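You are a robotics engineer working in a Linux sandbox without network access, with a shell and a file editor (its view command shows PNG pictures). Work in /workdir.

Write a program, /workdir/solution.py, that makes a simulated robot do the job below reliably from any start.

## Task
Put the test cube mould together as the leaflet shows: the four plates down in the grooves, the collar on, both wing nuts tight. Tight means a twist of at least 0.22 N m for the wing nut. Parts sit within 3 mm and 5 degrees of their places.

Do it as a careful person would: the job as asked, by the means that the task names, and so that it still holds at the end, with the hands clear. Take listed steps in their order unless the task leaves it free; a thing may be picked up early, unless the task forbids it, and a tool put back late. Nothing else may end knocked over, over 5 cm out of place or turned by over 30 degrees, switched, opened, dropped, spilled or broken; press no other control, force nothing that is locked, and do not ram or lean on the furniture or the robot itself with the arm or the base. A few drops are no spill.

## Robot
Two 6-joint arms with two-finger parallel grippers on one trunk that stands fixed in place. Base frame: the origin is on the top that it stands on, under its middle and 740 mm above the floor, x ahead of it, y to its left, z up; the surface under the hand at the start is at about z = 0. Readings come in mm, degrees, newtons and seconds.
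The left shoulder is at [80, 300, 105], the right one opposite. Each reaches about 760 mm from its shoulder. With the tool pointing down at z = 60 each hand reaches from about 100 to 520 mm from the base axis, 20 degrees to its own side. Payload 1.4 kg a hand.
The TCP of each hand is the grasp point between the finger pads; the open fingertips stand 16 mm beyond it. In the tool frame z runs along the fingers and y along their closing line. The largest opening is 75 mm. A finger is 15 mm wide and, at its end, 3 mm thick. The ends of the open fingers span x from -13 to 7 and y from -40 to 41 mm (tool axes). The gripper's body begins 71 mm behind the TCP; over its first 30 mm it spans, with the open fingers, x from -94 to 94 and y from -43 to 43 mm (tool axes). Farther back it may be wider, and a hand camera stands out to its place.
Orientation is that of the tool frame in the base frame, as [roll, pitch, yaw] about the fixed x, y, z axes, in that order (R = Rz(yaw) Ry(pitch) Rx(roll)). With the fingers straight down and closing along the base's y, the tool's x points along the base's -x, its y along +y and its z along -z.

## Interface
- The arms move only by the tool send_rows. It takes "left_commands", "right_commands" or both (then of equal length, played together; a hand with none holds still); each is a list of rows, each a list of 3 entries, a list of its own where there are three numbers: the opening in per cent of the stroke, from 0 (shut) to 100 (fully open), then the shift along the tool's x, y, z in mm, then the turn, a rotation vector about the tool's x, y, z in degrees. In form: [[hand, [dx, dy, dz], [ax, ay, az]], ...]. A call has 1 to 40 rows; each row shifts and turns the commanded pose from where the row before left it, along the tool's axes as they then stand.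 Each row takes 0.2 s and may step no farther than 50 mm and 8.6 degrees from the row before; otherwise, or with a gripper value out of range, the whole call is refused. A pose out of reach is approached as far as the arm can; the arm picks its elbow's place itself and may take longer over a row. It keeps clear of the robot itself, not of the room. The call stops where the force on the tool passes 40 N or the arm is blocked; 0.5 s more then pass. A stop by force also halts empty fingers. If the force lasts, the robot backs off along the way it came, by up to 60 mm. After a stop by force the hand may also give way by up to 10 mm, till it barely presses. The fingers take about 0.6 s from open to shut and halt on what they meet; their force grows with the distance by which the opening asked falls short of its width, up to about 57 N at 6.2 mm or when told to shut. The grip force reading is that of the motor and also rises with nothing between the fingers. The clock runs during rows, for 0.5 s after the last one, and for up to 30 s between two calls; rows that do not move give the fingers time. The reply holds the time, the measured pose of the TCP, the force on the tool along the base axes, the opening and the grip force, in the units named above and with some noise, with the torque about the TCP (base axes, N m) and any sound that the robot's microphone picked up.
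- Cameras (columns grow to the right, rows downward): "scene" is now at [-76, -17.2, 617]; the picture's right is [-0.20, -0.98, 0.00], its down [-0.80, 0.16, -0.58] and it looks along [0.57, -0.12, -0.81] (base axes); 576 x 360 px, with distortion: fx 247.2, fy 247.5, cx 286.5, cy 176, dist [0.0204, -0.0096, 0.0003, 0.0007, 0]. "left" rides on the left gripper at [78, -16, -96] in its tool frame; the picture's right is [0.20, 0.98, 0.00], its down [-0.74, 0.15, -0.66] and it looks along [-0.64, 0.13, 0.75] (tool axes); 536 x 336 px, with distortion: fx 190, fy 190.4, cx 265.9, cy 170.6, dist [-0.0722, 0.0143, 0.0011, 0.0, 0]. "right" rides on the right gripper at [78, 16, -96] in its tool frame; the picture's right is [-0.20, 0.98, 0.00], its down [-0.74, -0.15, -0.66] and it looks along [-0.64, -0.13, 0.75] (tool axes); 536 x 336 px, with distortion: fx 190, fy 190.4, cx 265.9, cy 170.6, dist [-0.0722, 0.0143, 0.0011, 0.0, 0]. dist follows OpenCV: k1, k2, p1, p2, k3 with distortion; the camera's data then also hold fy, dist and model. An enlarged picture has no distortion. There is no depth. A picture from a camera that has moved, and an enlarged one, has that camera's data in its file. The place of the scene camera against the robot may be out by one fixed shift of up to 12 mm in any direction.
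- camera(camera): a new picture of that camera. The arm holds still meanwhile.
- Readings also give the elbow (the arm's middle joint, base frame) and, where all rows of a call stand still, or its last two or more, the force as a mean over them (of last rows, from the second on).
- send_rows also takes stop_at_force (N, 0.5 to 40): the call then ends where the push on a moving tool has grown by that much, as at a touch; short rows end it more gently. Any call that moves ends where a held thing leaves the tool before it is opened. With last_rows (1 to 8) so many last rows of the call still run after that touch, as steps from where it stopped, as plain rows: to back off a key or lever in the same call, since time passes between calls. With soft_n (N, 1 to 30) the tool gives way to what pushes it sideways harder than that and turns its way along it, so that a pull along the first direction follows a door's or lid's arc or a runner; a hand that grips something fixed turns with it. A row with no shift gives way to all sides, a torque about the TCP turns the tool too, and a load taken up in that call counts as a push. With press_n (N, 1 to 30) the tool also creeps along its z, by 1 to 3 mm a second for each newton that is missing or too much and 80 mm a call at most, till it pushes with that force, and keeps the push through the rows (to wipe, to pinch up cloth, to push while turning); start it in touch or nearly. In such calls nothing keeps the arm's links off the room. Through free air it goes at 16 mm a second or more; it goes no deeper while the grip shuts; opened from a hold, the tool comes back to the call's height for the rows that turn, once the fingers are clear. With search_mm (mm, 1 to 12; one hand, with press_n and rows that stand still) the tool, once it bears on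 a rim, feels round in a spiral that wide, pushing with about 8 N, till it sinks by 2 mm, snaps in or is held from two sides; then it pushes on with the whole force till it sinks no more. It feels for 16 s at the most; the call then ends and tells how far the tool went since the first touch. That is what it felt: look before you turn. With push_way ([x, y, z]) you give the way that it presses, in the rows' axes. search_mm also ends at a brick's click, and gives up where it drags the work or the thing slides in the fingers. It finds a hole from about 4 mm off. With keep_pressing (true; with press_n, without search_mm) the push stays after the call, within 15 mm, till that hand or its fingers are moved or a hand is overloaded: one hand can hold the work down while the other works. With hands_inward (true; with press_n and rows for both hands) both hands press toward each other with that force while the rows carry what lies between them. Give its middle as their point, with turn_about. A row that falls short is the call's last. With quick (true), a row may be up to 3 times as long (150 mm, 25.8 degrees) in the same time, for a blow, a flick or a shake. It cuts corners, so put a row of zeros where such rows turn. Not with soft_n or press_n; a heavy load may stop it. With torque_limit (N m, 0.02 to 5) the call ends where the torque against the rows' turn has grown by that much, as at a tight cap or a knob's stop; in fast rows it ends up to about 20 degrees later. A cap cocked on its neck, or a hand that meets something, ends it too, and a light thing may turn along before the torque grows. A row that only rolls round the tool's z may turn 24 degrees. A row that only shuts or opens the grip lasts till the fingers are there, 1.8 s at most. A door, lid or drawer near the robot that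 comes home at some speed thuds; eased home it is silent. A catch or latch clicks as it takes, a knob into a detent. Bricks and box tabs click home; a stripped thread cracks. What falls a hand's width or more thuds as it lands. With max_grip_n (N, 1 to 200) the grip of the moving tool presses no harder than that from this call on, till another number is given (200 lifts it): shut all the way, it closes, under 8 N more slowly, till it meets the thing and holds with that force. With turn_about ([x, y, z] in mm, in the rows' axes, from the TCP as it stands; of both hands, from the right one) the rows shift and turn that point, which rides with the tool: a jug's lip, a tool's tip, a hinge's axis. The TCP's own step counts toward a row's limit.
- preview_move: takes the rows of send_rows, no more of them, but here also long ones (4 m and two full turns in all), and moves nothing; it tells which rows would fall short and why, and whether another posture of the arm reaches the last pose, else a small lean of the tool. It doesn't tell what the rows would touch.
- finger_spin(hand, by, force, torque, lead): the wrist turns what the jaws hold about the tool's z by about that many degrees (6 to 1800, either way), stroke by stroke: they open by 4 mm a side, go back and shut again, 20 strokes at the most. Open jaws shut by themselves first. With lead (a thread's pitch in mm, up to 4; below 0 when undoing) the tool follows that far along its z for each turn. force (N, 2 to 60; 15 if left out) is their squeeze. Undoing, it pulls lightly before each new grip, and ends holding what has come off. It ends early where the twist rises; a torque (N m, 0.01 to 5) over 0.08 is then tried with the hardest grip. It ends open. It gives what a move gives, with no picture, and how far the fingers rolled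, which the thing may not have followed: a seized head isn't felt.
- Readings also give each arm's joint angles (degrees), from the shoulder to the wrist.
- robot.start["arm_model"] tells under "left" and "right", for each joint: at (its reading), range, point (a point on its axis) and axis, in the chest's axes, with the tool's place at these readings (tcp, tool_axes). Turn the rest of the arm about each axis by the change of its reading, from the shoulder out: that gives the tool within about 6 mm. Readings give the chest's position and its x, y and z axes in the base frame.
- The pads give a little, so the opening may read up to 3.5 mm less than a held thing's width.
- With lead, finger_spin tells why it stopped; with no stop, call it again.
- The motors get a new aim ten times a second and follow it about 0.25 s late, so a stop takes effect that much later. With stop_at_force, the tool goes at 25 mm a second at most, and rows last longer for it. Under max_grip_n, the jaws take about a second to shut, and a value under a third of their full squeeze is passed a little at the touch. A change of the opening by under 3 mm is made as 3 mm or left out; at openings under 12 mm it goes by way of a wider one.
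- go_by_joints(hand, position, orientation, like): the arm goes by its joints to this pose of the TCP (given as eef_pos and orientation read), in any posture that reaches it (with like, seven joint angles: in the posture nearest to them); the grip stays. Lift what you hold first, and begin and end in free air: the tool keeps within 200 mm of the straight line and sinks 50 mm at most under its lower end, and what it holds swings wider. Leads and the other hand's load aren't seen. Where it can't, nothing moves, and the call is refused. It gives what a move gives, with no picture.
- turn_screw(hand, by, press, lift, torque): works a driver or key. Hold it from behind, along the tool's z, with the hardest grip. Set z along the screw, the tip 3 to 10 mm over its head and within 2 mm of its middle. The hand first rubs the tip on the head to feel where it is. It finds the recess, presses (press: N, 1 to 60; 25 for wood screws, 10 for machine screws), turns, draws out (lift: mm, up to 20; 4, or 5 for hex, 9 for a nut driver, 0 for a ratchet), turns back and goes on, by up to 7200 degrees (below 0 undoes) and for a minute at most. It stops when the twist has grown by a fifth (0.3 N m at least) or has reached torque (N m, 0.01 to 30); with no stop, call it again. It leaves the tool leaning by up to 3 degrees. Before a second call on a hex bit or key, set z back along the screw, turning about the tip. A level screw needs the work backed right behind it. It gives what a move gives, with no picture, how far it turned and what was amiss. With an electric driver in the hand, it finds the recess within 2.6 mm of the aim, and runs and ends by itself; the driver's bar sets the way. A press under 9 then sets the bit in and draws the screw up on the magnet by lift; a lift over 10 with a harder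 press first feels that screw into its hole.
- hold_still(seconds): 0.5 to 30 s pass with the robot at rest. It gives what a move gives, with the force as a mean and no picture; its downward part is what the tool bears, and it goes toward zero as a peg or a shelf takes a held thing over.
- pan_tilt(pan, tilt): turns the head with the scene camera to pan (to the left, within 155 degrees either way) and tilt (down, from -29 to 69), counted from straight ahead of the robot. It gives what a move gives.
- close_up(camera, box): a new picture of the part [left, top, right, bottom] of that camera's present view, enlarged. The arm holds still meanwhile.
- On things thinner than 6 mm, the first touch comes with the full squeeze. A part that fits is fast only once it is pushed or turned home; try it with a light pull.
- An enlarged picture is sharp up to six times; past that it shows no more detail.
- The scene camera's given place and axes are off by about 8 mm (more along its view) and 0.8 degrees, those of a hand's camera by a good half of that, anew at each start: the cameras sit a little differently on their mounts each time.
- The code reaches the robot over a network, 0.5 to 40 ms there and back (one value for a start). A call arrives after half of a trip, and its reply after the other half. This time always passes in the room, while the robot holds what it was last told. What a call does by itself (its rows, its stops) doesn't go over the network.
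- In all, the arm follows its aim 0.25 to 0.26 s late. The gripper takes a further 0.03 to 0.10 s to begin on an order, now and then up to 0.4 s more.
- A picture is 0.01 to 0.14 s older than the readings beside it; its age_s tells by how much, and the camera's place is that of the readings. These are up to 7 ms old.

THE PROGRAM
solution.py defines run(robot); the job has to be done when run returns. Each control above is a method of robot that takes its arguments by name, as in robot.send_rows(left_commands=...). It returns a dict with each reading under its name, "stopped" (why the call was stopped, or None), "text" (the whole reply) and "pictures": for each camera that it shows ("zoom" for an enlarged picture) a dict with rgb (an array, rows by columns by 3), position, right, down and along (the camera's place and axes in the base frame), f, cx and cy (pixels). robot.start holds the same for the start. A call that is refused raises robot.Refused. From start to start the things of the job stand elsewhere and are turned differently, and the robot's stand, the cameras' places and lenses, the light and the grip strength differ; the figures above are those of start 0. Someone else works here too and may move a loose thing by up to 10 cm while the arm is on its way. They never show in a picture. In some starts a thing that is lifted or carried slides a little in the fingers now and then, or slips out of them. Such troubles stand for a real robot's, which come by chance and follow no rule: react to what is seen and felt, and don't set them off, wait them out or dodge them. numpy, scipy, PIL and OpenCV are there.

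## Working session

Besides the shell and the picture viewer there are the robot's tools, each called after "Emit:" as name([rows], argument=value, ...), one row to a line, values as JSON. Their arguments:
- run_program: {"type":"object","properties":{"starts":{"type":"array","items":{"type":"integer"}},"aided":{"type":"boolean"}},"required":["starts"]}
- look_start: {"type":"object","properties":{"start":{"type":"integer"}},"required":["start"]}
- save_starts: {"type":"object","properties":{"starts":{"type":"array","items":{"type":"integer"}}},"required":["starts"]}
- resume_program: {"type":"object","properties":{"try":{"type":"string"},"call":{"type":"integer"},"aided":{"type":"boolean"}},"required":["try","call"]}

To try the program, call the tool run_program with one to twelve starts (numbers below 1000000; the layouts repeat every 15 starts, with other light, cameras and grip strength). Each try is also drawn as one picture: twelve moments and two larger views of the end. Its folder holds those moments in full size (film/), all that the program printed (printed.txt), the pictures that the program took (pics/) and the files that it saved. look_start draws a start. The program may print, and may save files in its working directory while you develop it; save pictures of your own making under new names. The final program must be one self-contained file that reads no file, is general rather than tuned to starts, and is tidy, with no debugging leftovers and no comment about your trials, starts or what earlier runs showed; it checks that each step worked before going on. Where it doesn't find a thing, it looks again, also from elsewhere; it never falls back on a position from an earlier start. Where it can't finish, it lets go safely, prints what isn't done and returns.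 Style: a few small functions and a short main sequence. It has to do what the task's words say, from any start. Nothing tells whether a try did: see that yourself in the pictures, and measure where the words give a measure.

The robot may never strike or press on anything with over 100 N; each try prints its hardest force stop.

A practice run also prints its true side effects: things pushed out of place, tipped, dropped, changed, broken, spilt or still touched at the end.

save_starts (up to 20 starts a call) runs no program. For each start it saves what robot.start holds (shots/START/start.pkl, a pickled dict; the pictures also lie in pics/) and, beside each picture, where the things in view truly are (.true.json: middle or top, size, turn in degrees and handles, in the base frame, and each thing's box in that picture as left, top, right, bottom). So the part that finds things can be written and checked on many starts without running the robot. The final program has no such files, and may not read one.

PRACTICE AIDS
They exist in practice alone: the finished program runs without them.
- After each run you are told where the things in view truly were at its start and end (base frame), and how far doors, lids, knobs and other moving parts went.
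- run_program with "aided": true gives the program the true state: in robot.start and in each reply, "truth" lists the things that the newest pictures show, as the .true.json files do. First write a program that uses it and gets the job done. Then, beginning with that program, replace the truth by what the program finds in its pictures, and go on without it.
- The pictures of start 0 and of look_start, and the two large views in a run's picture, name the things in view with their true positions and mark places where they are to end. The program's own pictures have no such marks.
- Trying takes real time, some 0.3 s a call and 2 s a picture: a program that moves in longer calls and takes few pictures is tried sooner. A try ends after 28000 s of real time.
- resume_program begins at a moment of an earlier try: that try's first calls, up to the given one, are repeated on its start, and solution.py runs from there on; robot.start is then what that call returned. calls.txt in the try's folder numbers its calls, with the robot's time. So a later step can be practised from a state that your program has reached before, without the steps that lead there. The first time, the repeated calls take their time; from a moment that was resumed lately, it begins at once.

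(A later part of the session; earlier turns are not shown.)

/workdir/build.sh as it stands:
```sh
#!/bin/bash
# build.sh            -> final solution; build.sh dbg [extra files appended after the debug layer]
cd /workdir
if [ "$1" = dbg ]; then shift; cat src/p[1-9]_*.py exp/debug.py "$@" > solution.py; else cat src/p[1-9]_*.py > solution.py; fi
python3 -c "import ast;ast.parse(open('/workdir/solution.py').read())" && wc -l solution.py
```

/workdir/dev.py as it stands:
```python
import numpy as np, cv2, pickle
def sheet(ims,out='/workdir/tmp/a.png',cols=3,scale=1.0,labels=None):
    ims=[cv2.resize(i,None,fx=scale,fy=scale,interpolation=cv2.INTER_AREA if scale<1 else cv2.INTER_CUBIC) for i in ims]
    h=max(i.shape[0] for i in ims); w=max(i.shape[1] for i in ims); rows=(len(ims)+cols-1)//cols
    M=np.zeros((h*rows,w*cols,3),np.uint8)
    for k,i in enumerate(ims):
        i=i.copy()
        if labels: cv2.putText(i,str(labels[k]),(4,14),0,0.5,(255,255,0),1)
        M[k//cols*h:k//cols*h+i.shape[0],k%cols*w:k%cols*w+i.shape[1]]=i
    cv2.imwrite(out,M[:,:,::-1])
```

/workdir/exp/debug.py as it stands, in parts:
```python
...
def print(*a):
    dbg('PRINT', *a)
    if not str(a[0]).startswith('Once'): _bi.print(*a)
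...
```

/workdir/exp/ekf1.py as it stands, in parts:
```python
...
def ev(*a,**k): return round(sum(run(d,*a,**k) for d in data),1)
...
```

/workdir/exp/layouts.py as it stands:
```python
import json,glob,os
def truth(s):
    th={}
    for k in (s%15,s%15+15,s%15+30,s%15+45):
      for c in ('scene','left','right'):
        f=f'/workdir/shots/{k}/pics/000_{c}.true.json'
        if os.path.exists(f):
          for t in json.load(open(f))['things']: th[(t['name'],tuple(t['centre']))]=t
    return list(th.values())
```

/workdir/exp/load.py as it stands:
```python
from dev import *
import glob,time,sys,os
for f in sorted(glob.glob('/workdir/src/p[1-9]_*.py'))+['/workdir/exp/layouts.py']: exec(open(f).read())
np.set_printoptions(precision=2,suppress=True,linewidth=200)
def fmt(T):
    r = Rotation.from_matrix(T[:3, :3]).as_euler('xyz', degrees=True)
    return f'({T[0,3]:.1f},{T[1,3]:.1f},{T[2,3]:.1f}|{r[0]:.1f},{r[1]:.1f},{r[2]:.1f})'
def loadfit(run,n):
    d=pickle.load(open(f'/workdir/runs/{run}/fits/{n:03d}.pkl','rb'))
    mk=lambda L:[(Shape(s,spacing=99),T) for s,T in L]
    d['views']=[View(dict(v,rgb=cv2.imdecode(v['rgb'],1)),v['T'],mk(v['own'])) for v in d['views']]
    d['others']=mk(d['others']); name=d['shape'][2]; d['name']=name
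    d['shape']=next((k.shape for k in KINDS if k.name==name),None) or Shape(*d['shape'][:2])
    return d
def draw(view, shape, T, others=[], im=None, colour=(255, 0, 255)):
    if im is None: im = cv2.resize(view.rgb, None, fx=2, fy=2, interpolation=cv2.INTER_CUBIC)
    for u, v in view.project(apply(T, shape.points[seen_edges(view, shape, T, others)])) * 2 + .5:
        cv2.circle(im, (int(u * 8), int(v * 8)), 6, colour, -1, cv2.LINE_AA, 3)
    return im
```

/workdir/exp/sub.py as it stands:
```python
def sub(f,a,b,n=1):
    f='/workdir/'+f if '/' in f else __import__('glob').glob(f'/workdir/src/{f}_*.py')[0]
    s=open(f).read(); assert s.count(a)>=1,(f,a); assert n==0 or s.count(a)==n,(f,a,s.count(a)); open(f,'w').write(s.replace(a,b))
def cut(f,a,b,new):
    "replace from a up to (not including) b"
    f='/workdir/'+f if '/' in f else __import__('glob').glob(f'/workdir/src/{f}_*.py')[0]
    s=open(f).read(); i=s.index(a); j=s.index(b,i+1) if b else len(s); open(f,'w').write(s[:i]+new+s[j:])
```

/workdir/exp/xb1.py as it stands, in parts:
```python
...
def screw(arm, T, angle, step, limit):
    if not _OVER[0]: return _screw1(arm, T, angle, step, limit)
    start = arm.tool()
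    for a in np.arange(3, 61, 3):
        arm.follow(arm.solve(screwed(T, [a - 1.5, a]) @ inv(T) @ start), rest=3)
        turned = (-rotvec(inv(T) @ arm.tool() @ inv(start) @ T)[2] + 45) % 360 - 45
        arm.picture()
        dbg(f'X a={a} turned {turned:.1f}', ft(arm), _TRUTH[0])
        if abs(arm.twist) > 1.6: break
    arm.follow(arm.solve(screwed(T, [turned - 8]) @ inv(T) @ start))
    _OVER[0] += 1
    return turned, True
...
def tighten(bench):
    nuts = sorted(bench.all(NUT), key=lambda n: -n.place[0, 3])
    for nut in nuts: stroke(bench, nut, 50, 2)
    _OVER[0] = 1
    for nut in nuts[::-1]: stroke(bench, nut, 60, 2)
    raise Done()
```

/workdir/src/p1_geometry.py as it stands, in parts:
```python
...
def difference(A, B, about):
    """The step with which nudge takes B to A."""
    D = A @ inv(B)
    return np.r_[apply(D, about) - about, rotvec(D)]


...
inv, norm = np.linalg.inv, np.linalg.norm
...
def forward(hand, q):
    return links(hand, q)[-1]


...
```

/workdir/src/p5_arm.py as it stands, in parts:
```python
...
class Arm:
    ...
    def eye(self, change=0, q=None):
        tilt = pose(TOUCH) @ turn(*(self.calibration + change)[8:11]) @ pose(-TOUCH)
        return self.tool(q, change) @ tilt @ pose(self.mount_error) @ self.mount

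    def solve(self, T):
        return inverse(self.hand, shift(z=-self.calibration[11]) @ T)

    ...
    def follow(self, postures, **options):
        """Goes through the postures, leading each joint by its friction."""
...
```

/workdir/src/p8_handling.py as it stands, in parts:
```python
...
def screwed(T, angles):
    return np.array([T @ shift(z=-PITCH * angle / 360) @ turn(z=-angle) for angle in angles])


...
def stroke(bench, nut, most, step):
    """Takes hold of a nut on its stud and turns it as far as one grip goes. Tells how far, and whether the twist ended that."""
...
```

```bash
cd /workdir && grep -E "X |SCREW|text|STOPPED" runs/023_start4/dbg.txt | cut -c1-200; cat > exp/play1.py <<'EOF'
exec(open('/workdir/exp/load.py').read())
L=pickle.load(open('/workdir/runs/022_start4/play.pkl','rb'))
for hand in ('right','left'):
  for j in range(6):
    R=[r for r in L if r['hand']==hand and r['j']==j]
    out=[]
    for r in R:
        # discrepancy of the mould as seen, explained by joint j alone (others fixed at first sample's discrepancy)
        d=difference(r['seen'],R[0]['seen'],r['about'])
        e=np.eye(6)[j]*.01
        h=difference(forward(hand,r['model']),forward(hand,r['model']+e),r['about'])/.01
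        W=np.diag(1/np.square([.2,.2,.3,.1,.1,.06]))
        x=(h@W@d)/(h@W@h)
        Jm=difference(forward(hand,r['model']+e),forward(hand,r['model']),r['tool'][:3,3])/.01*57.3
        tau=Jm[:3]@np.array(r['F'])/1000+np.radians(Jm[3:])@np.array(r['M'])
        out.append((r['cmd'][j]-R[-1]['cmd'][j], r['read'][j]-R[-1]['cmd'][j], x, tau, np.sqrt((d-h*x)@W@(d-h*x))))
    o=np.array(out).T
    print(hand,'J',j+1); 
    for n,v in zip(('cmd ','read','true-read','tau','res'),o): print('  %-9s'%n,' '.join('%5.2f'%x for x in v))
EOF
python3 - < exp/play1.py
```

```text
[923 t2126] SCREW right (225.7,-99.3,77.6|0.0,0.4,16.5) want 50 step 2 -> 49.1 False twist 0.09 -> 0.08 dz -0.2 w 37.6 F=[-3.2 -6.1 -6. ]
[936 t2165] SCREW left (203.7,139.7,77.4|0.3,-0.3,154.3) want 50 step 2 -> 49.9 False twist -0.02 -> 0.06 dz 0.3 w 37.6 F=[ 0.7  0.5 -0.2]
[948 t2189] X a=3 turned 2.3 F=[-3.4  0.3 -3.9] T=[0.34, 0.03, 0.08] w=37.6 [('fill', 68.0, -86.0), ('wing', 90.0, 102.0), ('wing', 90.0, -34.0)]
[950 t2190] X a=6 turned 4.9 F=[-4.5  1.1 -4.9] T=[0.41, 0.03, 0.12] w=37.6 [('fill', 68.0, -86.0), ('wing', 90.0, 99.0), ('wing', 90.0, -34.0)]
[952 t2192] X a=9 turned 8.4 F=[ 0.5  1.1 -5.9] T=[-0.17, 0.14, 0.1] w=37.6 [('fill', 68.0, -86.0), ('wing', 90.0, 96.0), ('wing', 90.0, -34.0)]
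[954 t2193] X a=12 turned 11.4 F=[-1.8  0.3 -5.6] T=[-0.11, 0.06, 0.12] w=37.6 [('fill', 68.0, -86.0), ('wing', 90.0, 93.0), ('wing', 90.0, -34.0)]
[956 t2195] X a=15 turned 14.1 F=[-3.   2.2 -2.1] T=[0.29, -0.02, 0.15] w=37.6 [('fill', 68.0, -86.0), ('wing', 90.0, 90.0), ('wing', 90.0, -34.0)]
[958 t2196] X a=18 turned 16.7 F=[-4.   1.8 -1.7] T=[0.39, -0.07, 0.16] w=37.6 [('fill', 68.0, -86.0), ('wing', 90.0, 87.0), ('wing', 90.0, -34.0)]
[960 t2198] X a=21 turned 19.4 F=[-4.2  2.2 -2.8] T=[0.29, 0.04, 0.24] w=37.6 [('fill', 68.0, -86.0), ('wing', 90.0, 85.0), ('wing', 90.0, -34.0)]
[962 t2200] X a=24 turned 22.4 F=[-1.9  1.9 -4.2] T=[0.14, 0.06, 0.23] w=37.6 [('fill', 68.0, -86.0), ('wing', 90.0, 82.0), ('wing', 90.0, -34.0)]
[964 t2201] X a=27 turned 25.0 F=[-2.9  3.1 -4.7] T=[0.16, 0.04, 0.31] w=37.6 [('fill', 68.0, -86.0), ('wing', 90.0, 79.0), ('wing', 90.0, -34.0)]
[966 t2202] X a=30 turned 28.1 F=[-2.6  3.5 -3.3] T=[0.12, 0.0, 0.31] w=37.6 [('fill', 68.0, -86.0), ('wing', 90.0, 76.0), ('wing', 90.0, -34.0)]
[968 t2204] X a=33 turned 30.9 F=[-2.6  4.  -4. ] T=[0.14, 0.02, 0.36] w=37.6 [('fill', 68.0, -86.0), ('wing', 90.0, 74.0), ('wing', 90.0, -34.0)]
[970 t2206] X a=36 turned 33.8 F=[-2.3  3.8 -3.7] T=[-0.09, 0.09, 0.38] w=37.6 [('fill', 68.0, -86.0), ('wing', 90.0, 71.0), ('wing', 90.0, -34.0)]
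[972 t2207] X a=39 turned 36.8 F=[-2.9  4.2 -4.9] T=[-0.09, 0.12, 0.4] w=37.6 [('fill', 68.0, -86.0), ('wing', 90.0, 68.0), ('wing', 90.0, -34.0)]
[974 t2209] X a=42 turned 39.6 F=[-2.6  5.3 -3.7] T=[-0.12, 0.12, 0.41] w=37.6 [('fill', 68.0, -86.0), ('wing', 90.0, 65.0), ('wing', 90.0, -34.0)]
[976 t2210] X a=45 turned 42.1 F=[ 1.2 -2.3 -0.8] T=[0.29, -0.12, 0.5] w=37.6 [('fill', 68.0, -86.0), ('wing', 90.0, 63.0), ('wing', 90.0, -34.0)]
[978 t2212] X a=48 turned 45.1 F=[-1.8  4.  -4.2] T=[-0.04, 0.15, 0.51] w=37.6 [('fill', 68.0, -86.0), ('wing', 90.0, 60.0), ('wing', 90.0, -34.0)]
[980 t2213] X a=51 turned 47.6 F=[-3.3  3.9 -0.5] T=[0.04, 0.03, 0.58] w=37.6 [('fill', 68.0, -86.0), ('wing', 90.0, 58.0), ('wing', 90.0, -34.0)]
[982 t2215] X a=54 turned 50.0 F=[ 3.3 -2.8  0. ] T=[0.17, -0.07, 0.65] w=37.6 [('fill', 68.0, -86.0), ('wing', 90.0, 56.0), ('wing', 90.0, -34.0)]
[984 t2216] X a=57 turned 52.9 F=[ 1.5 -2.9  1.3] T=[0.23, -0.11, 0.57] w=37.6 [('fill', 68.0, -86.0), ('wing', 90.0, 54.0), ('wing', 90.0, -34.0)]
[986 t2218] X a=60 turned 56.1 F=[-2.9  2.9 -6.7] T=[0.24, -0.21, 0.61] w=37.6 [('fill', 68.0, -86.0), ('wing', 90.0, 53.0), ('wing', 90.0, -34.0)]
[1001 t2251] X a=3 turned 2.5 F=[-4.  -3.7 -2.4] T=[0.05, -0.09, 0.13] w=37.6 [('fill', 68.0, -86.0), ('wing', 90.0, 56.0), ('wing', 90.0, -36.0)]
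[1003 t2253] X a=6 turned 5.2 F=[-1.3  0.5 -0.5] T=[0.02, -0.05, 0.16] w=37.6 [('fill', 68.0, -86.0), ('wing', 90.0, 56.0), ('wing', 90.0, -39.0)]
[1005 t2254] X a=9 turned 8.3 F=[-1.2 -0.2 -1.8] T=[0.02, -0.04, 0.19] w=37.6 [('fill', 68.0, -86.0), ('wing', 90.0, 56.0), ('wing', 90.0, -42.0)]
[1007 t2256] X a=12 turned 10.6 F=[-1.8 -1.5 -2.8] T=[0.16, 0.09, 0.22] w=37.6 [('fill', 68.0, -86.0), ('wing', 90.0, 56.0), ('wing', 90.0, -44.0)]
[1009 t2257] X a=15 turned 13.8 F=[-1.1 -1.5 -1.5] T=[0.22, 0.05, 0.23] w=37.6 [('fill', 68.0, -86.0), ('wing', 90.0, 56.0), ('wing', 90.0, -47.0)]
[1011 t2259] X a=18 turned 16.5 F=[-0.9 -0.6 -0.8] T=[0.21, 0.09, 0.26] w=37.6 [('fill', 68.0, -86.0), ('wing', 90.0, 56.0), ('wing', 90.0, -50.0)]
[1013 t2260] X a=21 turned 19.2 F=[1.7 1.7 2.9] T=[0.19, 0.12, 0.26] w=37.6 [('fill', 68.0, -86.0), ('wing', 90.0, 56.0), ('wing', 90.0, -53.0)]
[1015 t2262] X a=24 turned 22.3 F=[3.8 3.1 4.7] T=[-0.07, 0.16, 0.3] w=37.6 [('fill', 68.0, -86.0), ('wing', 90.0, 56.0), ('wing', 90.0, -56.0)]
[1017 t2263] X a=27 turned 25.4 F=[2.2 5.  2.5] T=[-0.1, -0.07, 0.27] w=37.6 [('fill', 68.0, -86.0), ('wing', 90.0, 56.0), ('wing', 90.0, -59.0)]
[1019 t2265] X a=30 turned 28.4 F=[1.8 4.8 2.8] T=[-0.19, -0.14, 0.32] w=37.6 [('fill', 68.0, -86.0), ('wing', 90.0, 56.0), ('wing', 90.0, -62.0)]
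[1021 t2266] X a=33 turned 31.3 F=[2.  4.1 2.1] T=[-0.23, -0.22, 0.39] w=37.6 [('fill', 68.0, -86.0), ('wing', 90.0, 56.0), ('wing', 90.0, -64.0)]
[1023 t2268] X a=36 turned 33.6 F=[0.2 2.2 1.1] T=[-0.1, -0.04, 0.44] w=37.6 [('fill', 68.0, -86.0), ('wing', 90.0, 56.0), ('wing', 90.0, -67.0)]
[1025 t2269] X a=39 turned 36.7 F=[-0.1  3.1  2. ] T=[-0.19, -0.12, 0.44] w=37.6 [('fill', 68.0, -86.0), ('wing', 90.0, 56.0), ('wing', 90.0, -70.0)]
[1027 t2271] X a=42 turned 39.1 F=[-1.9 -2.1 -3.3] T=[0.32, 0.06, 0.45] w=37.6 [('fill', 68.0, -86.0), ('wing', 90.0, 56.0), ('wing', 90.0, -72.0)]
[1029 t2272] X a=45 turned 41.6 F=[3.8 0.8 3.3] T=[0.28, 0.09, 0.48] w=37.6 [('fill', 68.0, -86.0), ('wing', 90.0, 56.0), ('wing', 90.0, -74.0)]
[1031 t2274] X a=48 turned 44.3 F=[2.8 1.  3.7] T=[0.36, 0.06, 0.53] w=37.6 [('fill', 68.0, -86.0), ('wing', 90.0, 56.0), ('wing', 90.0, -77.0)]
[1033 t2275] X a=51 turned 47.6 F=[2.  0.7 3.1] T=[0.24, -0.06, 0.57] w=37.6 [('fill', 68.0, -86.0), ('wing', 90.0, 56.0), ('wing', 90.0, -79.0)]
[1035 t2277] X a=54 turned 50.2 F=[0.6 1.5 2.6] T=[0.24, -0.03, 0.58] w=37.6 [('fill', 68.0, -86.0), ('wing', 90.0, 56.0), ('wing', 90.0, -82.0)]
[1037 t2278] X a=57 turned 53.0 F=[2.9 1.  3.1] T=[0.22, 0.0, 0.62] w=37.6 [('fill', 68.0, -86.0), ('wing', 90.0, 56.0), ('wing', 90.0, -84.0)]
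[1039 t2280] X a=60 turned 56.8 F=[1.7 2.1 4. ] T=[0.13, -0.04, 0.55] w=37.5 [('fill', 68.0, -86.0), ('wing', 90.0, 56.0), ('wing', 90.0, -85.0)]
right J 1
  cmd        0.30  0.60  0.90  0.67  0.45  0.22  0.00 -0.22 -0.45 -0.67 -0.90 -0.67 -0.45 -0.22  0.00  0.22  0.45  0.67  0.90  0.00
  read      -0.31  0.09  0.40  0.30  0.01 -0.17 -0.43 -0.72 -0.87 -1.12 -1.38 -1.18 -1.04 -0.86 -0.64 -0.38 -0.15  0.18  0.37 -0.41
  true-read -0.00 -0.03 -0.01  0.10  0.30  0.27  0.32  0.31  0.31  0.26  0.30  0.09 -0.03 -0.02 -0.04  0.01 -0.06 -0.02 -0.02  0.28
  tau        0.20 -0.07  0.03 -0.06  0.06  0.51 -0.22 -0.02  0.23  0.20  0.01  0.02 -0.30 -0.09  0.02 -0.19 -0.37 -0.15 -0.19 -0.07
  res        0.00  0.81  1.59  1.42  1.44  1.15  1.67  1.62  0.84  1.39  1.90  1.33  0.86  1.27  1.07  1.16  0.74  1.11  1.47  0.67
right J 2
  cmd        0.30  0.60  0.90  0.68  0.45  0.23  0.00 -0.23 -0.45 -0.68 -0.90 -0.68 -0.45 -0.23  0.00  0.23  0.45  0.68  0.90  0.00
  read      -0.52 -0.39 -0.10 -0.02 -0.08 -0.13 -0.14 -0.48 -0.48 -0.66 -0.97 -1.02 -1.00 -0.95 -0.75 -0.65 -0.37 -0.13 -0.20 -0.44
  true-read  0.00 -0.07 -0.04 -0.03  0.03 -0.02 -0.02  0.06  0.09  0.11  0.08  0.08  0.05 -0.02 -0.07 -0.04 -0.02 -0.05 -0.01  0.06
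  tau       -0.17  0.23 -0.58  0.52  0.13 -0.47  0.53 -0.44  0.28  0.66 -0.27 -0.34 -0.11 -0.14  0.55 -0.50  0.53  0.09 -0.60 -0.38
  res        0.00  3.52  2.26  1.51  2.77  4.60  5.21  6.51  4.60  6.58  5.67  5.57  4.06  5.68  2.09  3.69  1.97  4.14  6.93  3.39
right J 3
  cmd        0.30  0.60  0.90  0.67  0.45  0.22  0.00 -0.22 -0.45 -0.67 -0.90 -0.67 -0.45 -0.22  0.00  0.22  0.45  0.67  0.90  0.00
  read       1.40  2.02  1.95  1.53  1.45  1.50  1.01  0.60  0.31  0.26 -0.22  0.02  0.65  0.62  1.21  1.40  1.45  1.90  2.04  1.26
  true-read -0.00 -0.00 -0.06 -0.10 -0.07 -0.04 -0.07 -0.12 -0.08 -0.04 -0.07 -0.03  0.03  0.01 -0.01 -0.01 -0.08 -0.02 -0.06 -0.08
  tau       -1.52 -1.82  0.11  1.62  0.47 -0.68  1.19  1.54  0.73  0.29  1.76 -0.75 -1.43 -0.30  1.03 -1.33 -0.05 -1.35 -1.16  0.84
  res        0.00  2.01  2.74  3.04  1.89  1.16  4.81  3.70  1.87  3.13  3.55  4.31  3.08  2.60  2.18  1.98  2.25  1.61  0.98  2.05
right J 4
  cmd        0.53  1.07  1.60  1.20  0.80  0.40  0.00 -0.40 -0.80 -1.20 -1.60 -1.20 -0.80 -0.40  0.00  0.40  0.80  1.20  1.60  0.00
  read      -0.47  0.06  0.62  0.76  0.64  0.62  0.19 -0.28 -0.50 -0.66 -1.48 -1.46 -1.42 -0.82 -0.88 -0.39  0.17  0.44  0.89  0.20
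  true-read -0.00 -0.13 -0.15 -0.15 -0.04 -0.02  0.00  0.02  0.02  0.03  0.02  0.02 -0.06 -0.10 -0.10 -0.11 -0.11 -0.12 -0.17  0.00
  tau       -1.35  0.08  0.11  1.17  1.16  0.66 -0.20  0.11 -0.29  1.19  0.06 -0.65 -0.38  0.05 -1.23 -1.06 -0.24 -0.63 -0.38  0.24
  res        0.00  4.34  3.95  5.22  2.64  4.45  6.13  6.42  4.19  5.52  3.68  4.18  5.98  6.16  6.18  5.94  3.69  4.43  6.14  4.66
right J 5
  cmd        0.60  1.20  1.80  1.35  0.90  0.45  0.00 -0.45 -0.90 -1.35 -1.80 -1.35 -0.90 -0.45  0.00  0.45  0.90  1.35  1.80  0.00
  read       0.23  0.69  1.10  1.10  1.00  0.73  0.46  0.06 -0.39 -0.81 -1.25 -1.24 -1.08 -1.07 -0.65 -0.19  0.25  0.70  1.13  0.40
  true-read -0.00 -0.01 -0.14  0.07  0.13  0.09  0.23  0.24  0.24  0.32  0.36  0.10  0.14 -0.07 -0.02 -0.03 -0.06 -0.04 -0.04  0.20
  tau       -0.23  0.15 -0.12  0.15  0.02 -0.06 -0.09 -0.01  0.02  0.16  0.12  0.09 -0.00  0.06  0.01  0.08 -0.10  0.15 -0.05  0.01
  res        0.00  1.50  2.98  1.67  1.23  1.64  1.02  2.20  2.25  3.72  3.87  1.02  3.60  0.99  1.40  1.54  1.10  1.65  1.71  1.61
right J 6
  cmd        0.67  1.33  2.00  1.50  1.00  0.50  0.00 -0.50 -1.00 -1.50 -2.00 -1.50 -1.00 -0.50  0.00  0.50  1.00  1.50  2.00  0.00
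  read      -0.36  0.10  0.71  0.65  0.65  0.49  0.25 -0.51 -0.94 -1.56 -2.09 -2.04 -2.00 -1.46 -1.09 -0.47  0.09  0.37  1.03 -0.02
  true-read  0.00 -0.03 -0.07 -0.08  0.12  0.01  0.18  0.16  0.22  0.06 -0.01 -0.04 -0.10 -0.01 -0.11 -0.03  0.03 -0.15  0.04  0.08
  tau       -0.01 -0.01  0.07  0.05  0.01  0.20 -0.02  0.03  0.05  0.09  0.07  0.09 -0.10  0.05 -0.07 -0.17 -0.01 -0.14 -0.19  0.02
  res        0.00  1.28  3.38  5.37  1.10  4.05  1.61  1.73  1.95  3.99  4.35  3.66  5.84  2.79  5.26  2.65  1.39  4.29  2.66  3.48
left J 1
  cmd       -0.60  0.00 -0.45 -0.90 -1.35 -1.80 -1.35 -0.90 -0.45  0.00
  read      -0.60  0.04 -0.28 -0.73 -1.24 -1.52 -1.36 -0.70 -0.54  0.12
  true-read -0.00 -0.06  0.28  0.18  0.30  0.21 -0.02 -0.03 -0.06 -0.02
  tau       -0.01 -0.17  0.00  0.03  0.17  0.12 -0.07 -0.16 -0.13 -0.40
  res        0.00  1.59  2.30  2.65  1.19  1.19  1.47  2.22  1.59  1.44
left J 2
  cmd       -0.60  0.00 -0.45 -0.90 -1.35 -1.80 -1.35 -0.90 -0.45  0.00
  read      -0.39 -0.15 -0.17 -0.49 -0.94 -1.19 -1.13 -0.80 -0.41 -0.07
  true-read -0.00  0.04  0.11  0.13  0.14  0.16  0.07  0.05  0.07  0.01
  tau        0.29 -0.23  0.64 -0.58  0.26  0.71  0.11  0.52  0.09  0.15
  res        0.00  2.07  1.69  2.35  1.97  2.59  3.27  1.97  2.73  2.75
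left J 3
  cmd       -0.60  0.00 -0.45 -0.90 -1.35 -1.80 -1.35 -0.90 -0.45  0.00
  read      -0.83  0.03 -0.44 -0.65 -1.48 -1.68 -1.35 -1.12 -0.62 -0.23
  true-read -0.00  0.02 -0.02  0.04  0.03  0.08  0.05 -0.05  0.03 -0.03
  tau       -0.03 -1.22  1.32  0.45  0.78  0.28 -1.08 -0.47 -1.42 -0.83
  res        0.00  2.03  2.56  1.43  1.50  3.65  2.06  2.09  1.26  1.91
left J 4
  cmd       -1.07  0.00 -0.80 -1.60 -2.40 -3.20 -2.40 -1.60 -0.80  0.00
  read      -1.25 -0.45 -0.81 -1.44 -2.43 -3.10 -3.02 -1.92 -1.15 -0.25
  true-read -0.00 -0.11  0.00  0.02  0.08 -0.01 -0.02 -0.00 -0.05 -0.10
  tau       -0.08  0.20 -0.58 -0.10 -0.00 -0.60 -1.06  0.45  0.31  1.11
  res        0.00  1.49  1.88  2.25  5.68  4.43  9.50  3.56  5.45  1.77
left J 5
  cmd       -1.20  0.00 -0.90 -1.80 -2.70 -3.60 -2.70 -1.80 -0.90  0.00
  read      -1.79 -0.63 -0.77 -1.72 -2.69 -3.63 -3.49 -2.42 -1.68 -0.60
  true-read -0.00  0.03  0.28  0.13  0.16  0.16  0.00  0.01 -0.02  0.04
  tau        0.02 -0.06  0.06  0.02  0.12 -0.12  0.15  0.05  0.07 -0.01
  res        0.00  1.07  3.74  0.72  0.85  1.57  1.80  0.66  0.69  2.01
left J 6
  cmd       -1.33  0.00 -1.00 -2.00 -3.00 -4.00 -3.00 -2.00 -1.00  0.00
  read      -1.87 -0.36 -0.51 -1.41 -2.54 -3.65 -3.55 -2.49 -1.30 -0.29
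  true-read  0.00 -0.04  0.08  0.11  0.10  0.05  0.00 -0.00  0.10 -0.00
  tau        0.11 -0.08  0.20  0.08  0.03 -0.04  0.12  0.04  0.07  0.09
  res        0.00  2.62  1.43  1.97  1.09  1.82  0.94  1.05  1.84  1.02
```

```bash
cd /workdir
cat exp/ekf1.py; python3 - <<'EOF'
exec(open('exp/sub.py').read())
sub('exp/xb1.py', "for a in np.arange(3, 61, 3):", "for a in np.arange(6, angle + 1, 6):")
sub('exp/xb1.py', "screwed(T, [a - 1.5, a])", "screwed(T, [a - 4, a - 2, a])")
sub('exp/xb1.py', "    for nut in nuts[::-1]: stroke(bench, nut, 60, 2)", "    for nut in nuts[::-1]: stroke(bench, nut, 180, 2)")
sub('exp/xb1.py', "    arm.follow(arm.solve(screwed(T, [turned - 8]) @ inv(T) @ start))\n", "")
EOF
./build.sh dbg exp/xb1.py
```

```text
exec(open('exp/load.py').read())
runs=sys.argv[1:] or ['015_start4','015_start1']
data=[[o for o in pickle.load(open(f'runs/{r}/obs.pkl','rb')) if o['kind']=='base' and o['score']>.55 and not (r=='015_start4' and o['n']>213) and not (r=='015_start1' and o['n']>118)] for r in runs]
print([len(d) for d in data])
def eye(o,c):
    q=inverse(o['hand'],o['read']); up,fo=np.sin(np.radians([q[1],q[1]+q[2]-14]))
    q=q+c[:6]+c[12:18]+c[18:24]+c[24:30]*o['way']; q[1]+=c[6]*(up+.7*fo); q[2]+=c[7]*fo
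    return shift(z=c[11])@forward(o['hand'],q)@pose(TOUCH)@turn(*c[8:11])@pose(-TOUCH)@o['mount']
def run(obs,local,fast,play,scale=45,un=(.25,.25,.4,.12,.12,.06),show=False):
    s=np.r_[[2.5]*6,.5,.5,.5,.5,.5,2,local,fast,play]; n=30
    x=np.zeros(66); P=np.diag(np.square(np.r_[s,s,20,20,.4,.2,.2,5])); M=None; last={}; ll=0; res=[]
    for o in obs:
        k=np.arange(n)+n*(o['hand']=='right'); q=inverse(o['hand'],o['read'])
        dq=q-last.get(o['hand'],q); last[o['hand']]=q
        for kk,kept,sig in ((k[12:18],np.exp(-np.square(dq/scale).sum()),local),(k[18:24],0 if np.abs(dq).max()>.05 else 1,fast)):
            x[kk]*=kept; P[kk]*=kept; P[:,kk]*=kept; P[kk,kk]+=(1-kept**2)*np.square(sig)
        E=eye(o,x[k]); Z=E@inv(o['eye'])@o['T']
        if M is None: M=pose((*Z[:2,3],0))@turn(z=np.degrees(np.arctan2(Z[1,0],Z[0,0])))
        about=apply(M,(0,0,44)); H=np.zeros((6,66)); H[:,60:]=np.eye(6)
        for i in range(n): H[:,k[i]]=difference(E,eye(o,x[k]+.01*np.eye(n)[i]),about)/.01
        S=H@P@H.T+np.diag(np.square(un))+inv(o['info']+1e-4*np.eye(6)); r=difference(Z,M,about)
        m=r@inv(S)@r; ll+=-.5*np.linalg.slogdet(S)[1]-8*np.log1p(m/10); res.append(np.r_[r,m])
        K=P@H.T@inv(S); d=K@r; P=P-K@S@K.T; x[:60]+=d[:60]; M=nudge(M,d[60:],about)
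    if show: print('play',x[24:30],x[54:60],'rms',np.sqrt(np.mean(np.square(res)[6:],0))[:6],'med chi',np.median(np.array(res)[:,6]))
    return ll
L=np.array([.15,.15,.2,.25,.25,.25]); Z6=np.zeros(6)+1e-4
def ev(*a,**k): return round(sum(run(d,*a,**k) for d in data),1)
if __name__=='__main__':
    print('now',ev(L,Z6,Z6,show=True))
    for f in (.3,.6,1): print('fast',f,ev(L,L*f,Z6),ev(L*.5,L*f,Z6),ev(Z6,L*f,Z6))
    print('play',ev(L,Z6,Z6+.2,show=True),ev(L*.5,L*.3,Z6+.2),ev(Z6,L*.5,Z6+.2),ev(L*.5,L*.5,Z6+.2,show=True))
1791 solution.py
```

Emit:
resume_program(try="021_start4", call=914, aided=true)

```text
start 4: the program ran to its end; ended at 2344 s after 176 calls; force stops 0; side effects: none; picture: runs/024_start4/film.png
truly, at the start (base frame, mm): mould base middle [214.0, 20.0, 44.0], turned -86.0 degrees; grooved side middle [365.0, 277.0, 25.0], turned -1.0 degrees; grooved side middle [216.0, 352.0, 25.0], turned -93.0 degrees; cross plate middle [235.0, -224.0, 29.0], turned -90.0 degrees; cross plate middle [235.0, -268.0, 29.0], turned -90.0 degrees; cross plate middle [235.0, -312.0, 29.0], turned -90.0 degrees; cross plate middle [235.0, -356.0, 29.0], turned -90.0 degrees; filling collar middle [439.0, -203.0, 10.0], turned -73.0 degrees; wing nut middle [413.0, 43.0, 8.0], turned -116.0 degrees; wing nut middle [353.0, 200.0, 8.0], turned 118.0 degrees; leaflet middle [664.0, 71.0, 133.0], turned -92.0 degrees
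truly, at the end (base frame, mm): mould base middle [226.0, 16.0, 44.0], turned -91.0 degrees; grooved side middle [256.0, 16.0, 33.0], turned -91.0 degrees; grooved side middle [196.0, 17.0, 33.0], turned 89.0 degrees; cross plate middle [226.0, 45.0, 33.0], turned -91.0 degrees; cross plate middle [224.0, -68.0, 33.0], turned -91.0 degrees; cross plate middle [228.0, 100.0, 33.0], turned -91.0 degrees; cross plate middle [226.0, -12.0, 33.0], turned -90.0 degrees; filling collar middle [226.0, 16.0, 68.0], turned -91.0 degrees; wing nut middle [228.0, 136.0, 90.0], turned 46.0 degrees; wing nut middle [223.0, -104.0, 90.0], turned -151.0 degrees
<run_path>.Done
```

```bash
cd /workdir && grep -E "X |SCREW|text|STOPPED" runs/024_start4/dbg.txt | cut -c1-200; (cat exp/ekf1.py | sed '/^if __name__/,$d'; cat <<'EOF'
Pl=np.array([.16,.065,.03,.07,.125,.075])
import copy
def withplay(s):
    global eye
    eye0=eye
    def e(o,c):
        c=c.copy(); c[24:30]-=s; return eye0(o,c)
    eye=e
    r=[ev(L*f,Z6,Z6) for f in (1,.6,.3)]; eye=eye0; return r
print('none',withplay(0*Pl)); print('all',withplay(Pl)); print('half',withplay(Pl/2))
for j in range(6): print(j,withplay(Pl*np.eye(6)[j]))
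ev(L,Z6,Z6+.2,show=True)
EOF
) | python3 -
```

```text
[925 t2129] SCREW right (225.6,-99.3,77.6|0.0,0.4,16.5) want 50 step 2 -> 49.4 False twist 0.07 -> 0.06 dz -0.3 w 37.6 F=[-0.9 -2.2 -0.6]
[942 t2172] SCREW left (203.7,139.7,77.4|0.3,-0.3,154.3) want 50 step 2 -> 49.4 False twist -0.03 -> 0.08 dz 0.0 w 37.6 F=[-0.6 -0.9  2.6]
[954 t2196] X a=6 turned 5.0 F=[-3.1  1.9 -8.2] T=[0.23, 0.18, 0.1] w=37.6 [('fill', 68.0, -86.0), ('wing', 90.0, 99.0), ('wing', 90.0, -34.0)]
[956 t2198] X a=12 turned 10.7 F=[-2.3  2.  -7.7] T=[0.29, 0.11, 0.12] w=37.6 [('fill', 68.0, -86.0), ('wing', 90.0, 94.0), ('wing', 90.0, -34.0)]
[958 t2200] X a=18 turned 16.5 F=[-4.8  3.  -9. ] T=[0.01, -0.07, 0.19] w=37.6 [('fill', 68.0, -86.0), ('wing', 90.0, 88.0), ('wing', 90.0, -34.0)]
[960 t2202] X a=24 turned 22.2 F=[ -3.7   3.2 -10.7] T=[-0.09, 0.07, 0.24] w=37.6 [('fill', 68.0, -86.0), ('wing', 90.0, 82.0), ('wing', 90.0, -34.0)]
[962 t2203] X a=30 turned 28.0 F=[-3.7  4.6 -8.4] T=[-0.01, -0.01, 0.32] w=37.6 [('fill', 68.0, -86.0), ('wing', 90.0, 77.0), ('wing', 90.0, -34.0)]
[964 t2205] X a=36 turned 33.7 F=[-3.3  4.  -5. ] T=[0.05, -0.07, 0.41] w=37.6 [('fill', 68.0, -86.0), ('wing', 90.0, 71.0), ('wing', 90.0, -34.0)]
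[966 t2207] X a=42 turned 39.2 F=[-2.4  5.4 -5.8] T=[-0.17, 0.08, 0.49] w=37.6 [('fill', 68.0, -86.0), ('wing', 90.0, 66.0), ('wing', 90.0, -34.0)]
[968 t2208] X a=48 turned 45.1 F=[-2.2  6.1 -7.7] T=[-0.06, 0.1, 0.48] w=37.6 [('fill', 68.0, -86.0), ('wing', 90.0, 60.0), ('wing', 90.0, -34.0)]
[970 t2210] X a=54 turned 50.6 F=[-1.1  5.7 -8.4] T=[-0.17, -0.03, 0.6] w=37.6 [('fill', 68.0, -86.0), ('wing', 90.0, 56.0), ('wing', 90.0, -34.0)]
[972 t2212] X a=60 turned 56.1 F=[ 0.8  0.7 -1.4] T=[0.17, -0.07, 0.64] w=37.6 [('fill', 68.0, -86.0), ('wing', 90.0, 52.0), ('wing', 90.0, -34.0)]
[974 t2214] X a=66 turned 63.1 F=[2.  0.7 1.2] T=[0.01, -0.04, 0.51] w=37.4 [('fill', 68.0, -86.0), ('wing', 90.0, 50.0), ('wing', 90.0, -34.0)]
[976 t2215] X a=72 turned 71.2 F=[-0.7  0.5  0.5] T=[0.2, -0.08, 0.02] w=36.6 [('fill', 68.0, -86.0), ('wing', 90.0, 50.0), ('wing', 90.0, -34.0)]
[977 t2216] STOPPED send_rows stopped in row 1 (left hand): the held thing left the tool; the commanded pose is now the measured one
[978 t2216] X a=78 turned 72.3 F=[-1.6 -6.7  8.3] T=[0.4, -0.33, -0.11] w=10.7 [('fill', 68.0, -86.0), ('wing', 90.0, 57.0), ('wing', 90.0, -34.0)]
[980 t2218] X a=84 turned 82.3 F=[-3.6 -8.8 10.7] T=[0.23, -0.36, -0.07] w=9.8 [('fill', 68.0, -86.0), ('wing', 90.0, 57.0), ('wing', 90.0, -34.0)]
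[982 t2220] X a=90 turned 88.7 F=[-2.8 -8.1 12.2] T=[0.2, -0.39, -0.1] w=9.6 [('fill', 68.0, -86.0), ('wing', 90.0, 57.0), ('wing', 90.0, -34.0)]
[984 t2222] X a=96 turned 94.8 F=[-5.4 -4.5 10.5] T=[0.06, -0.27, -0.1] w=8.8 [('fill', 68.0, -86.0), ('wing', 90.0, 57.0), ('wing', 90.0, -34.0)]
[986 t2223] X a=102 turned 101.4 F=[-4.1 -8.9 12.8] T=[0.11, -0.32, -0.14] w=7.8 [('fill', 68.0, -86.0), ('wing', 90.0, 57.0), ('wing', 90.0, -34.0)]
[988 t2225] X a=108 turned 107.9 F=[-5.7 -6.8 14. ] T=[0.03, -0.32, -0.26] w=7.0 [('fill', 68.0, -86.0), ('wing', 90.0, 58.0), ('wing', 90.0, -34.0)]
[990 t2227] X a=114 turned 114.6 F=[-5.3 -6.9 14. ] T=[-0.02, -0.33, -0.34] w=5.8 [('fill', 68.0, -86.0), ('wing', 90.0, 58.0), ('wing', 90.0, -34.0)]
[992 t2228] X a=120 turned 121.1 F=[-3.3 -3.8 13.2] T=[-0.21, -0.11, -0.41] w=4.6 [('fill', 68.0, -86.0), ('wing', 90.0, 59.0), ('wing', 90.0, -34.0)]
[994 t2230] X a=126 turned 124.8 F=[-4.1 -7.4 15.9] T=[0.01, 0.03, 0.1] w=2.9 [('fill', 68.0, -86.0), ('wing', 90.0, 70.0), ('wing', 90.0, -34.0)]
[996 t2232] X a=132 turned 128.8 F=[-2.9 -6.8 14.7] T=[-0.11, 0.26, 0.45] w=3.1 [('fill', 68.0, -86.0), ('wing', 90.0, 68.0), ('wing', 90.0, -34.0)]
[998 t2234] X a=138 turned 134.5 F=[-2.6 -6.2 14.9] T=[-0.07, 0.23, 0.53] w=3.3 [('fill', 68.0, -86.0), ('wing', 90.0, 64.0), ('wing', 90.0, -34.0)]
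[1000 t2235] X a=144 turned 140.3 F=[-2.1 -5.8 16.2] T=[-0.1, 0.38, 0.58] w=3.4 [('fill', 68.0, -86.0), ('wing', 90.0, 59.0), ('wing', 90.0, -34.0)]
[1002 t2237] X a=150 turned 146.5 F=[-6.7 -6.9 16.3] T=[0.16, 0.24, 0.62] w=3.8 [('fill', 68.0, -86.0), ('wing', 90.0, 55.0), ('wing', 90.0, -34.0)]
[1004 t2239] X a=156 turned 152.5 F=[-4.1 -3.2 15.1] T=[0.02, 0.43, 0.63] w=4.3 [('fill', 68.0, -86.0), ('wing', 90.0, 54.0), ('wing', 90.0, -34.0)]
[1006 t2241] X a=162 turned 158.4 F=[-3.7 -6.6 16.1] T=[0.11, 0.35, 0.62] w=5.4 [('fill', 68.0, -86.0), ('wing', 90.0, 53.0), ('wing', 90.0, -34.0)]
[1008 t2242] X a=168 turned 165.2 F=[-4.3 -4.6 15.6] T=[0.13, 0.38, 0.57] w=6.3 [('fill', 68.0, -86.0), ('wing', 90.0, 52.0), ('wing', 90.0, -34.0)]
[1010 t2244] X a=174 turned 171.4 F=[-3.8 -6.  16.2] T=[0.19, 0.35, 0.48] w=7.2 [('fill', 68.0, -86.0), ('wing', 90.0, 51.0), ('wing', 90.0, -34.0)]
[1012 t2246] X a=180 turned 178.0 F=[-5.9 -6.9 13.9] T=[0.26, 0.27, 0.5] w=7.9 [('fill', 68.0, -86.0), ('wing', 90.0, 51.0), ('wing', 90.0, -34.0)]
[1030 t2291] X a=6 turned 5.1 F=[-1.2 -3.4 -0.1] T=[-0.19, 0.16, 0.15] w=14.5 [('fill', 68.0, -86.0), ('wing', 90.0, 51.0), ('wing', 90.0, -39.0)]
[1032 t2292] X a=12 turned 11.0 F=[-2.4 -4.6 -0.1] T=[-0.05, -0.1, 0.18] w=14.5 [('fill', 68.0, -86.0), ('wing', 90.0, 51.0), ('wing', 90.0, -45.0)]
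[1034 t2294] X a=18 turned 17.0 F=[-1.4 -2.6 -0.8] T=[0.02, 0.09, 0.23] w=14.5 [('fill', 68.0, -86.0), ('wing', 90.0, 51.0), ('wing', 90.0, -50.0)]
[1036 t2296] X a=24 turned 23.0 F=[-1.7 -2.4  0.3] T=[-0.09, -0.04, 0.18] w=14.7 [('fill', 68.0, -86.0), ('wing', 90.0, 51.0), ('wing', 90.0, -52.0)]
[1038 t2297] X a=30 turned 28.9 F=[0.  0.8 0.2] T=[-0.1, 0.13, 0.2] w=14.7 [('fill', 68.0, -86.0), ('wing', 90.0, 51.0), ('wing', 90.0, -52.0)]
[1040 t2299] X a=36 turned 34.9 F=[-2.7 -3.1 -0.4] T=[0.04, -0.06, 0.23] w=14.5 [('fill', 68.0, -86.0), ('wing', 90.0, 51.0), ('wing', 90.0, -54.0)]
[1042 t2301] X a=42 turned 40.9 F=[-4.5 -4.2 -0.4] T=[0.12, -0.3, 0.26] w=14.8 [('fill', 68.0, -86.0), ('wing', 90.0, 51.0), ('wing', 90.0, -56.0)]
[1044 t2303] X a=48 turned 46.8 F=[-4.  -3.4  0.3] T=[0.04, -0.3, 0.34] w=14.8 [('fill', 68.0, -86.0), ('wing', 90.0, 51.0), ('wing', 90.0, -61.0)]
[1046 t2304] X a=54 turned 51.9 F=[-3.4 -3.5 -0.7] T=[0.14, -0.06, 0.4] w=14.8 [('fill', 68.0, -86.0), ('wing', 90.0, 51.0), ('wing', 90.0, -66.0)]
[1048 t2306] X a=60 turned 57.9 F=[-4.8 -5.2 -3.5] T=[0.2, -0.16, 0.45] w=14.8 [('fill', 68.0, -86.0), ('wing', 90.0, 51.0), ('wing', 90.0, -72.0)]
[1050 t2308] X a=66 turned 63.4 F=[-5.5 -4.  -4. ] T=[-0.01, -0.26, 0.55] w=14.8 [('fill', 68.0, -86.0), ('wing', 90.0, 51.0), ('wing', 90.0, -77.0)]
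[1052 t2310] X a=72 turned 69.4 F=[-5.9 -3.8 -2.9] T=[-0.08, -0.38, 0.61] w=14.8 [('fill', 68.0, -86.0), ('wing', 90.0, 51.0), ('wing', 90.0, -83.0)]
[1054 t2311] X a=78 turned 74.5 F=[-6.2 -5.  -4.1] T=[0.21, -0.3, 0.72] w=14.8 [('fill', 68.0, -86.0), ('wing', 90.0, 51.0), ('wing', 90.0, -89.0)]
[1056 t2313] X a=84 turned 80.0 F=[-4.9 -2.1 -3.4] T=[-0.18, -0.24, 0.8] w=14.8 [('fill', 68.0, -86.0), ('wing', 90.0, 51.0), ('wing', 90.0, -94.0)]
[1058 t2315] X a=90 turned 85.3 F=[-6.2 -3.6 -4.7] T=[0.09, -0.42, 0.91] w=14.8 [('fill', 68.0, -86.0), ('wing', 90.0, 51.0), ('wing', 90.0, -99.0)]
[1060 t2316] X a=96 turned 91.1 F=[-6.9 -1.2 -3.6] T=[-0.11, -0.37, 0.96] w=14.8 [('fill', 68.0, -86.0), ('wing', 90.0, 51.0), ('wing', 90.0, -105.0)]
[1062 t2318] X a=102 turned 96.2 F=[-0.9  3.8  0.1] T=[0.04, -0.36, 1.08] w=15.0 [('fill', 68.0, -86.0), ('wing', 90.0, 51.0), ('wing', 90.0, -109.0)]
[1064 t2320] X a=108 turned 101.9 F=[-0.8  4.8 -0.1] T=[-0.24, -0.26, 1.15] w=15.1 [('fill', 68.0, -86.0), ('wing', 90.0, 51.0), ('wing', 90.0, -115.0)]
[1066 t2322] X a=114 turned 107.7 F=[-1.1  5.6  0. ] T=[-0.18, -0.45, 1.21] w=15.3 [('fill', 68.0, -86.0), ('wing', 90.0, 51.0), ('wing', 90.0, -119.0)]
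[1068 t2323] X a=120 turned 113.5 F=[-2.2  5.1  1. ] T=[-0.22, -0.5, 1.22] w=16.3 [('fill', 68.0, -86.0), ('wing', 90.0, 51.0), ('wing', 90.0, -121.0)]
[1070 t2325] X a=126 turned 120.0 F=[-1.4  6.1 -0.5] T=[-0.38, -0.39, 1.2] w=17.6 [('fill', 68.0, -86.0), ('wing', 90.0, 51.0), ('wing', 90.0, -123.0)]
[1072 t2327] X a=132 turned 125.4 F=[-1.7  6.1  0. ] T=[-0.24, -0.4, 1.28] w=18.6 [('fill', 68.0, -86.0), ('wing', 90.0, 51.0), ('wing', 90.0, -125.0)]
[1074 t2328] X a=138 turned 130.8 F=[-1.4  8.3  0.8] T=[-0.32, -0.41, 1.35] w=19.1 [('fill', 68.0, -86.0), ('wing', 90.0, 51.0), ('wing', 90.0, -129.0)]
[1076 t2330] X a=144 turned 136.0 F=[-3.3  4.6 -1.2] T=[-0.08, -0.45, 1.44] w=19.3 [('fill', 68.0, -86.0), ('wing', 90.0, 51.0), ('wing', 90.0, -133.0)]
[1078 t2332] X a=150 turned 143.1 F=[ 1.7  8.5 -0.3] T=[-0.61, 0.16, 1.34] w=20.1 [('fill', 68.0, -86.0), ('wing', 90.0, 51.0), ('wing', 90.0, -138.0)]
[1080 t2334] X a=156 turned 148.3 F=[-1.2  3.   0.9] T=[-0.25, -0.12, 1.45] w=20.8 [('fill', 68.0, -86.0), ('wing', 90.0, 51.0), ('wing', 90.0, -140.0)]
[1082 t2335] X a=162 turned 155.7 F=[2.5 6.2 0.5] T=[-0.42, -0.13, 1.23] w=22.3 [('fill', 68.0, -86.0), ('wing', 90.0, 51.0), ('wing', 90.0, -141.0)]
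[1084 t2337] X a=168 turned 161.5 F=[3.  4.7 2.1] T=[-0.4, -0.13, 1.23] w=23.2 [('fill', 68.0, -86.0), ('wing', 90.0, 51.0), ('wing', 90.0, -143.0)]
[1086 t2339] X a=174 turned 168.4 F=[3.5 3.1 4.5] T=[-0.15, -0.15, 1.01] w=23.2 [('fill', 68.0, -91.0), ('wing', 90.0, 46.0), ('wing', 90.0, -149.0)]
[1088 t2340] X a=180 turned 171.0 F=[2.8 2.6 2. ] T=[-0.16, -0.4, 1.52] w=23.2 [('fill', 68.0, -91.0), ('wing', 90.0, 46.0), ('wing', 90.0, -150.0)]
[54, 24]
none [np.float64(148.8), np.float64(153.4), np.float64(108.2)]
all [np.float64(125.9), np.float64(134.3), np.float64(98.4)]
half [np.float64(177.9), np.float64(193.6), np.float64(163.1)]
0 [np.float64(121.7), np.float64(125.5), np.float64(87.0)]
1 [np.float64(154.8), np.float64(160.9), np.float64(115.5)]
2 [np.float64(135.3), np.float64(137.8), np.float64(92.3)]
3 [np.float64(135.1), np.float64(137.5), np.float64(88.6)]
4 [np.float64(107.5), np.float64(107.9), np.float64(57.7)]
5 [np.float64(145.0), np.float64(150.1), np.float64(105.5)]
play [-0.08 -0.03 -0.02 -0.03 -0.01 -0.  ] [-0.06 -0.06 -0.04 -0.05 -0.03 -0.07] rms [0.86 1.17 1.   0.19 0.27 0.16] med chi 2.4793416557480326
play [-0.05 -0.03 -0.02 -0.03 -0.   -0.06] [ 0.   -0.   -0.    0.   -0.01  0.  ] rms [0.89 0.5  0.3  0.18 0.16 0.1 ] med chi 1.4091503795307272
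```

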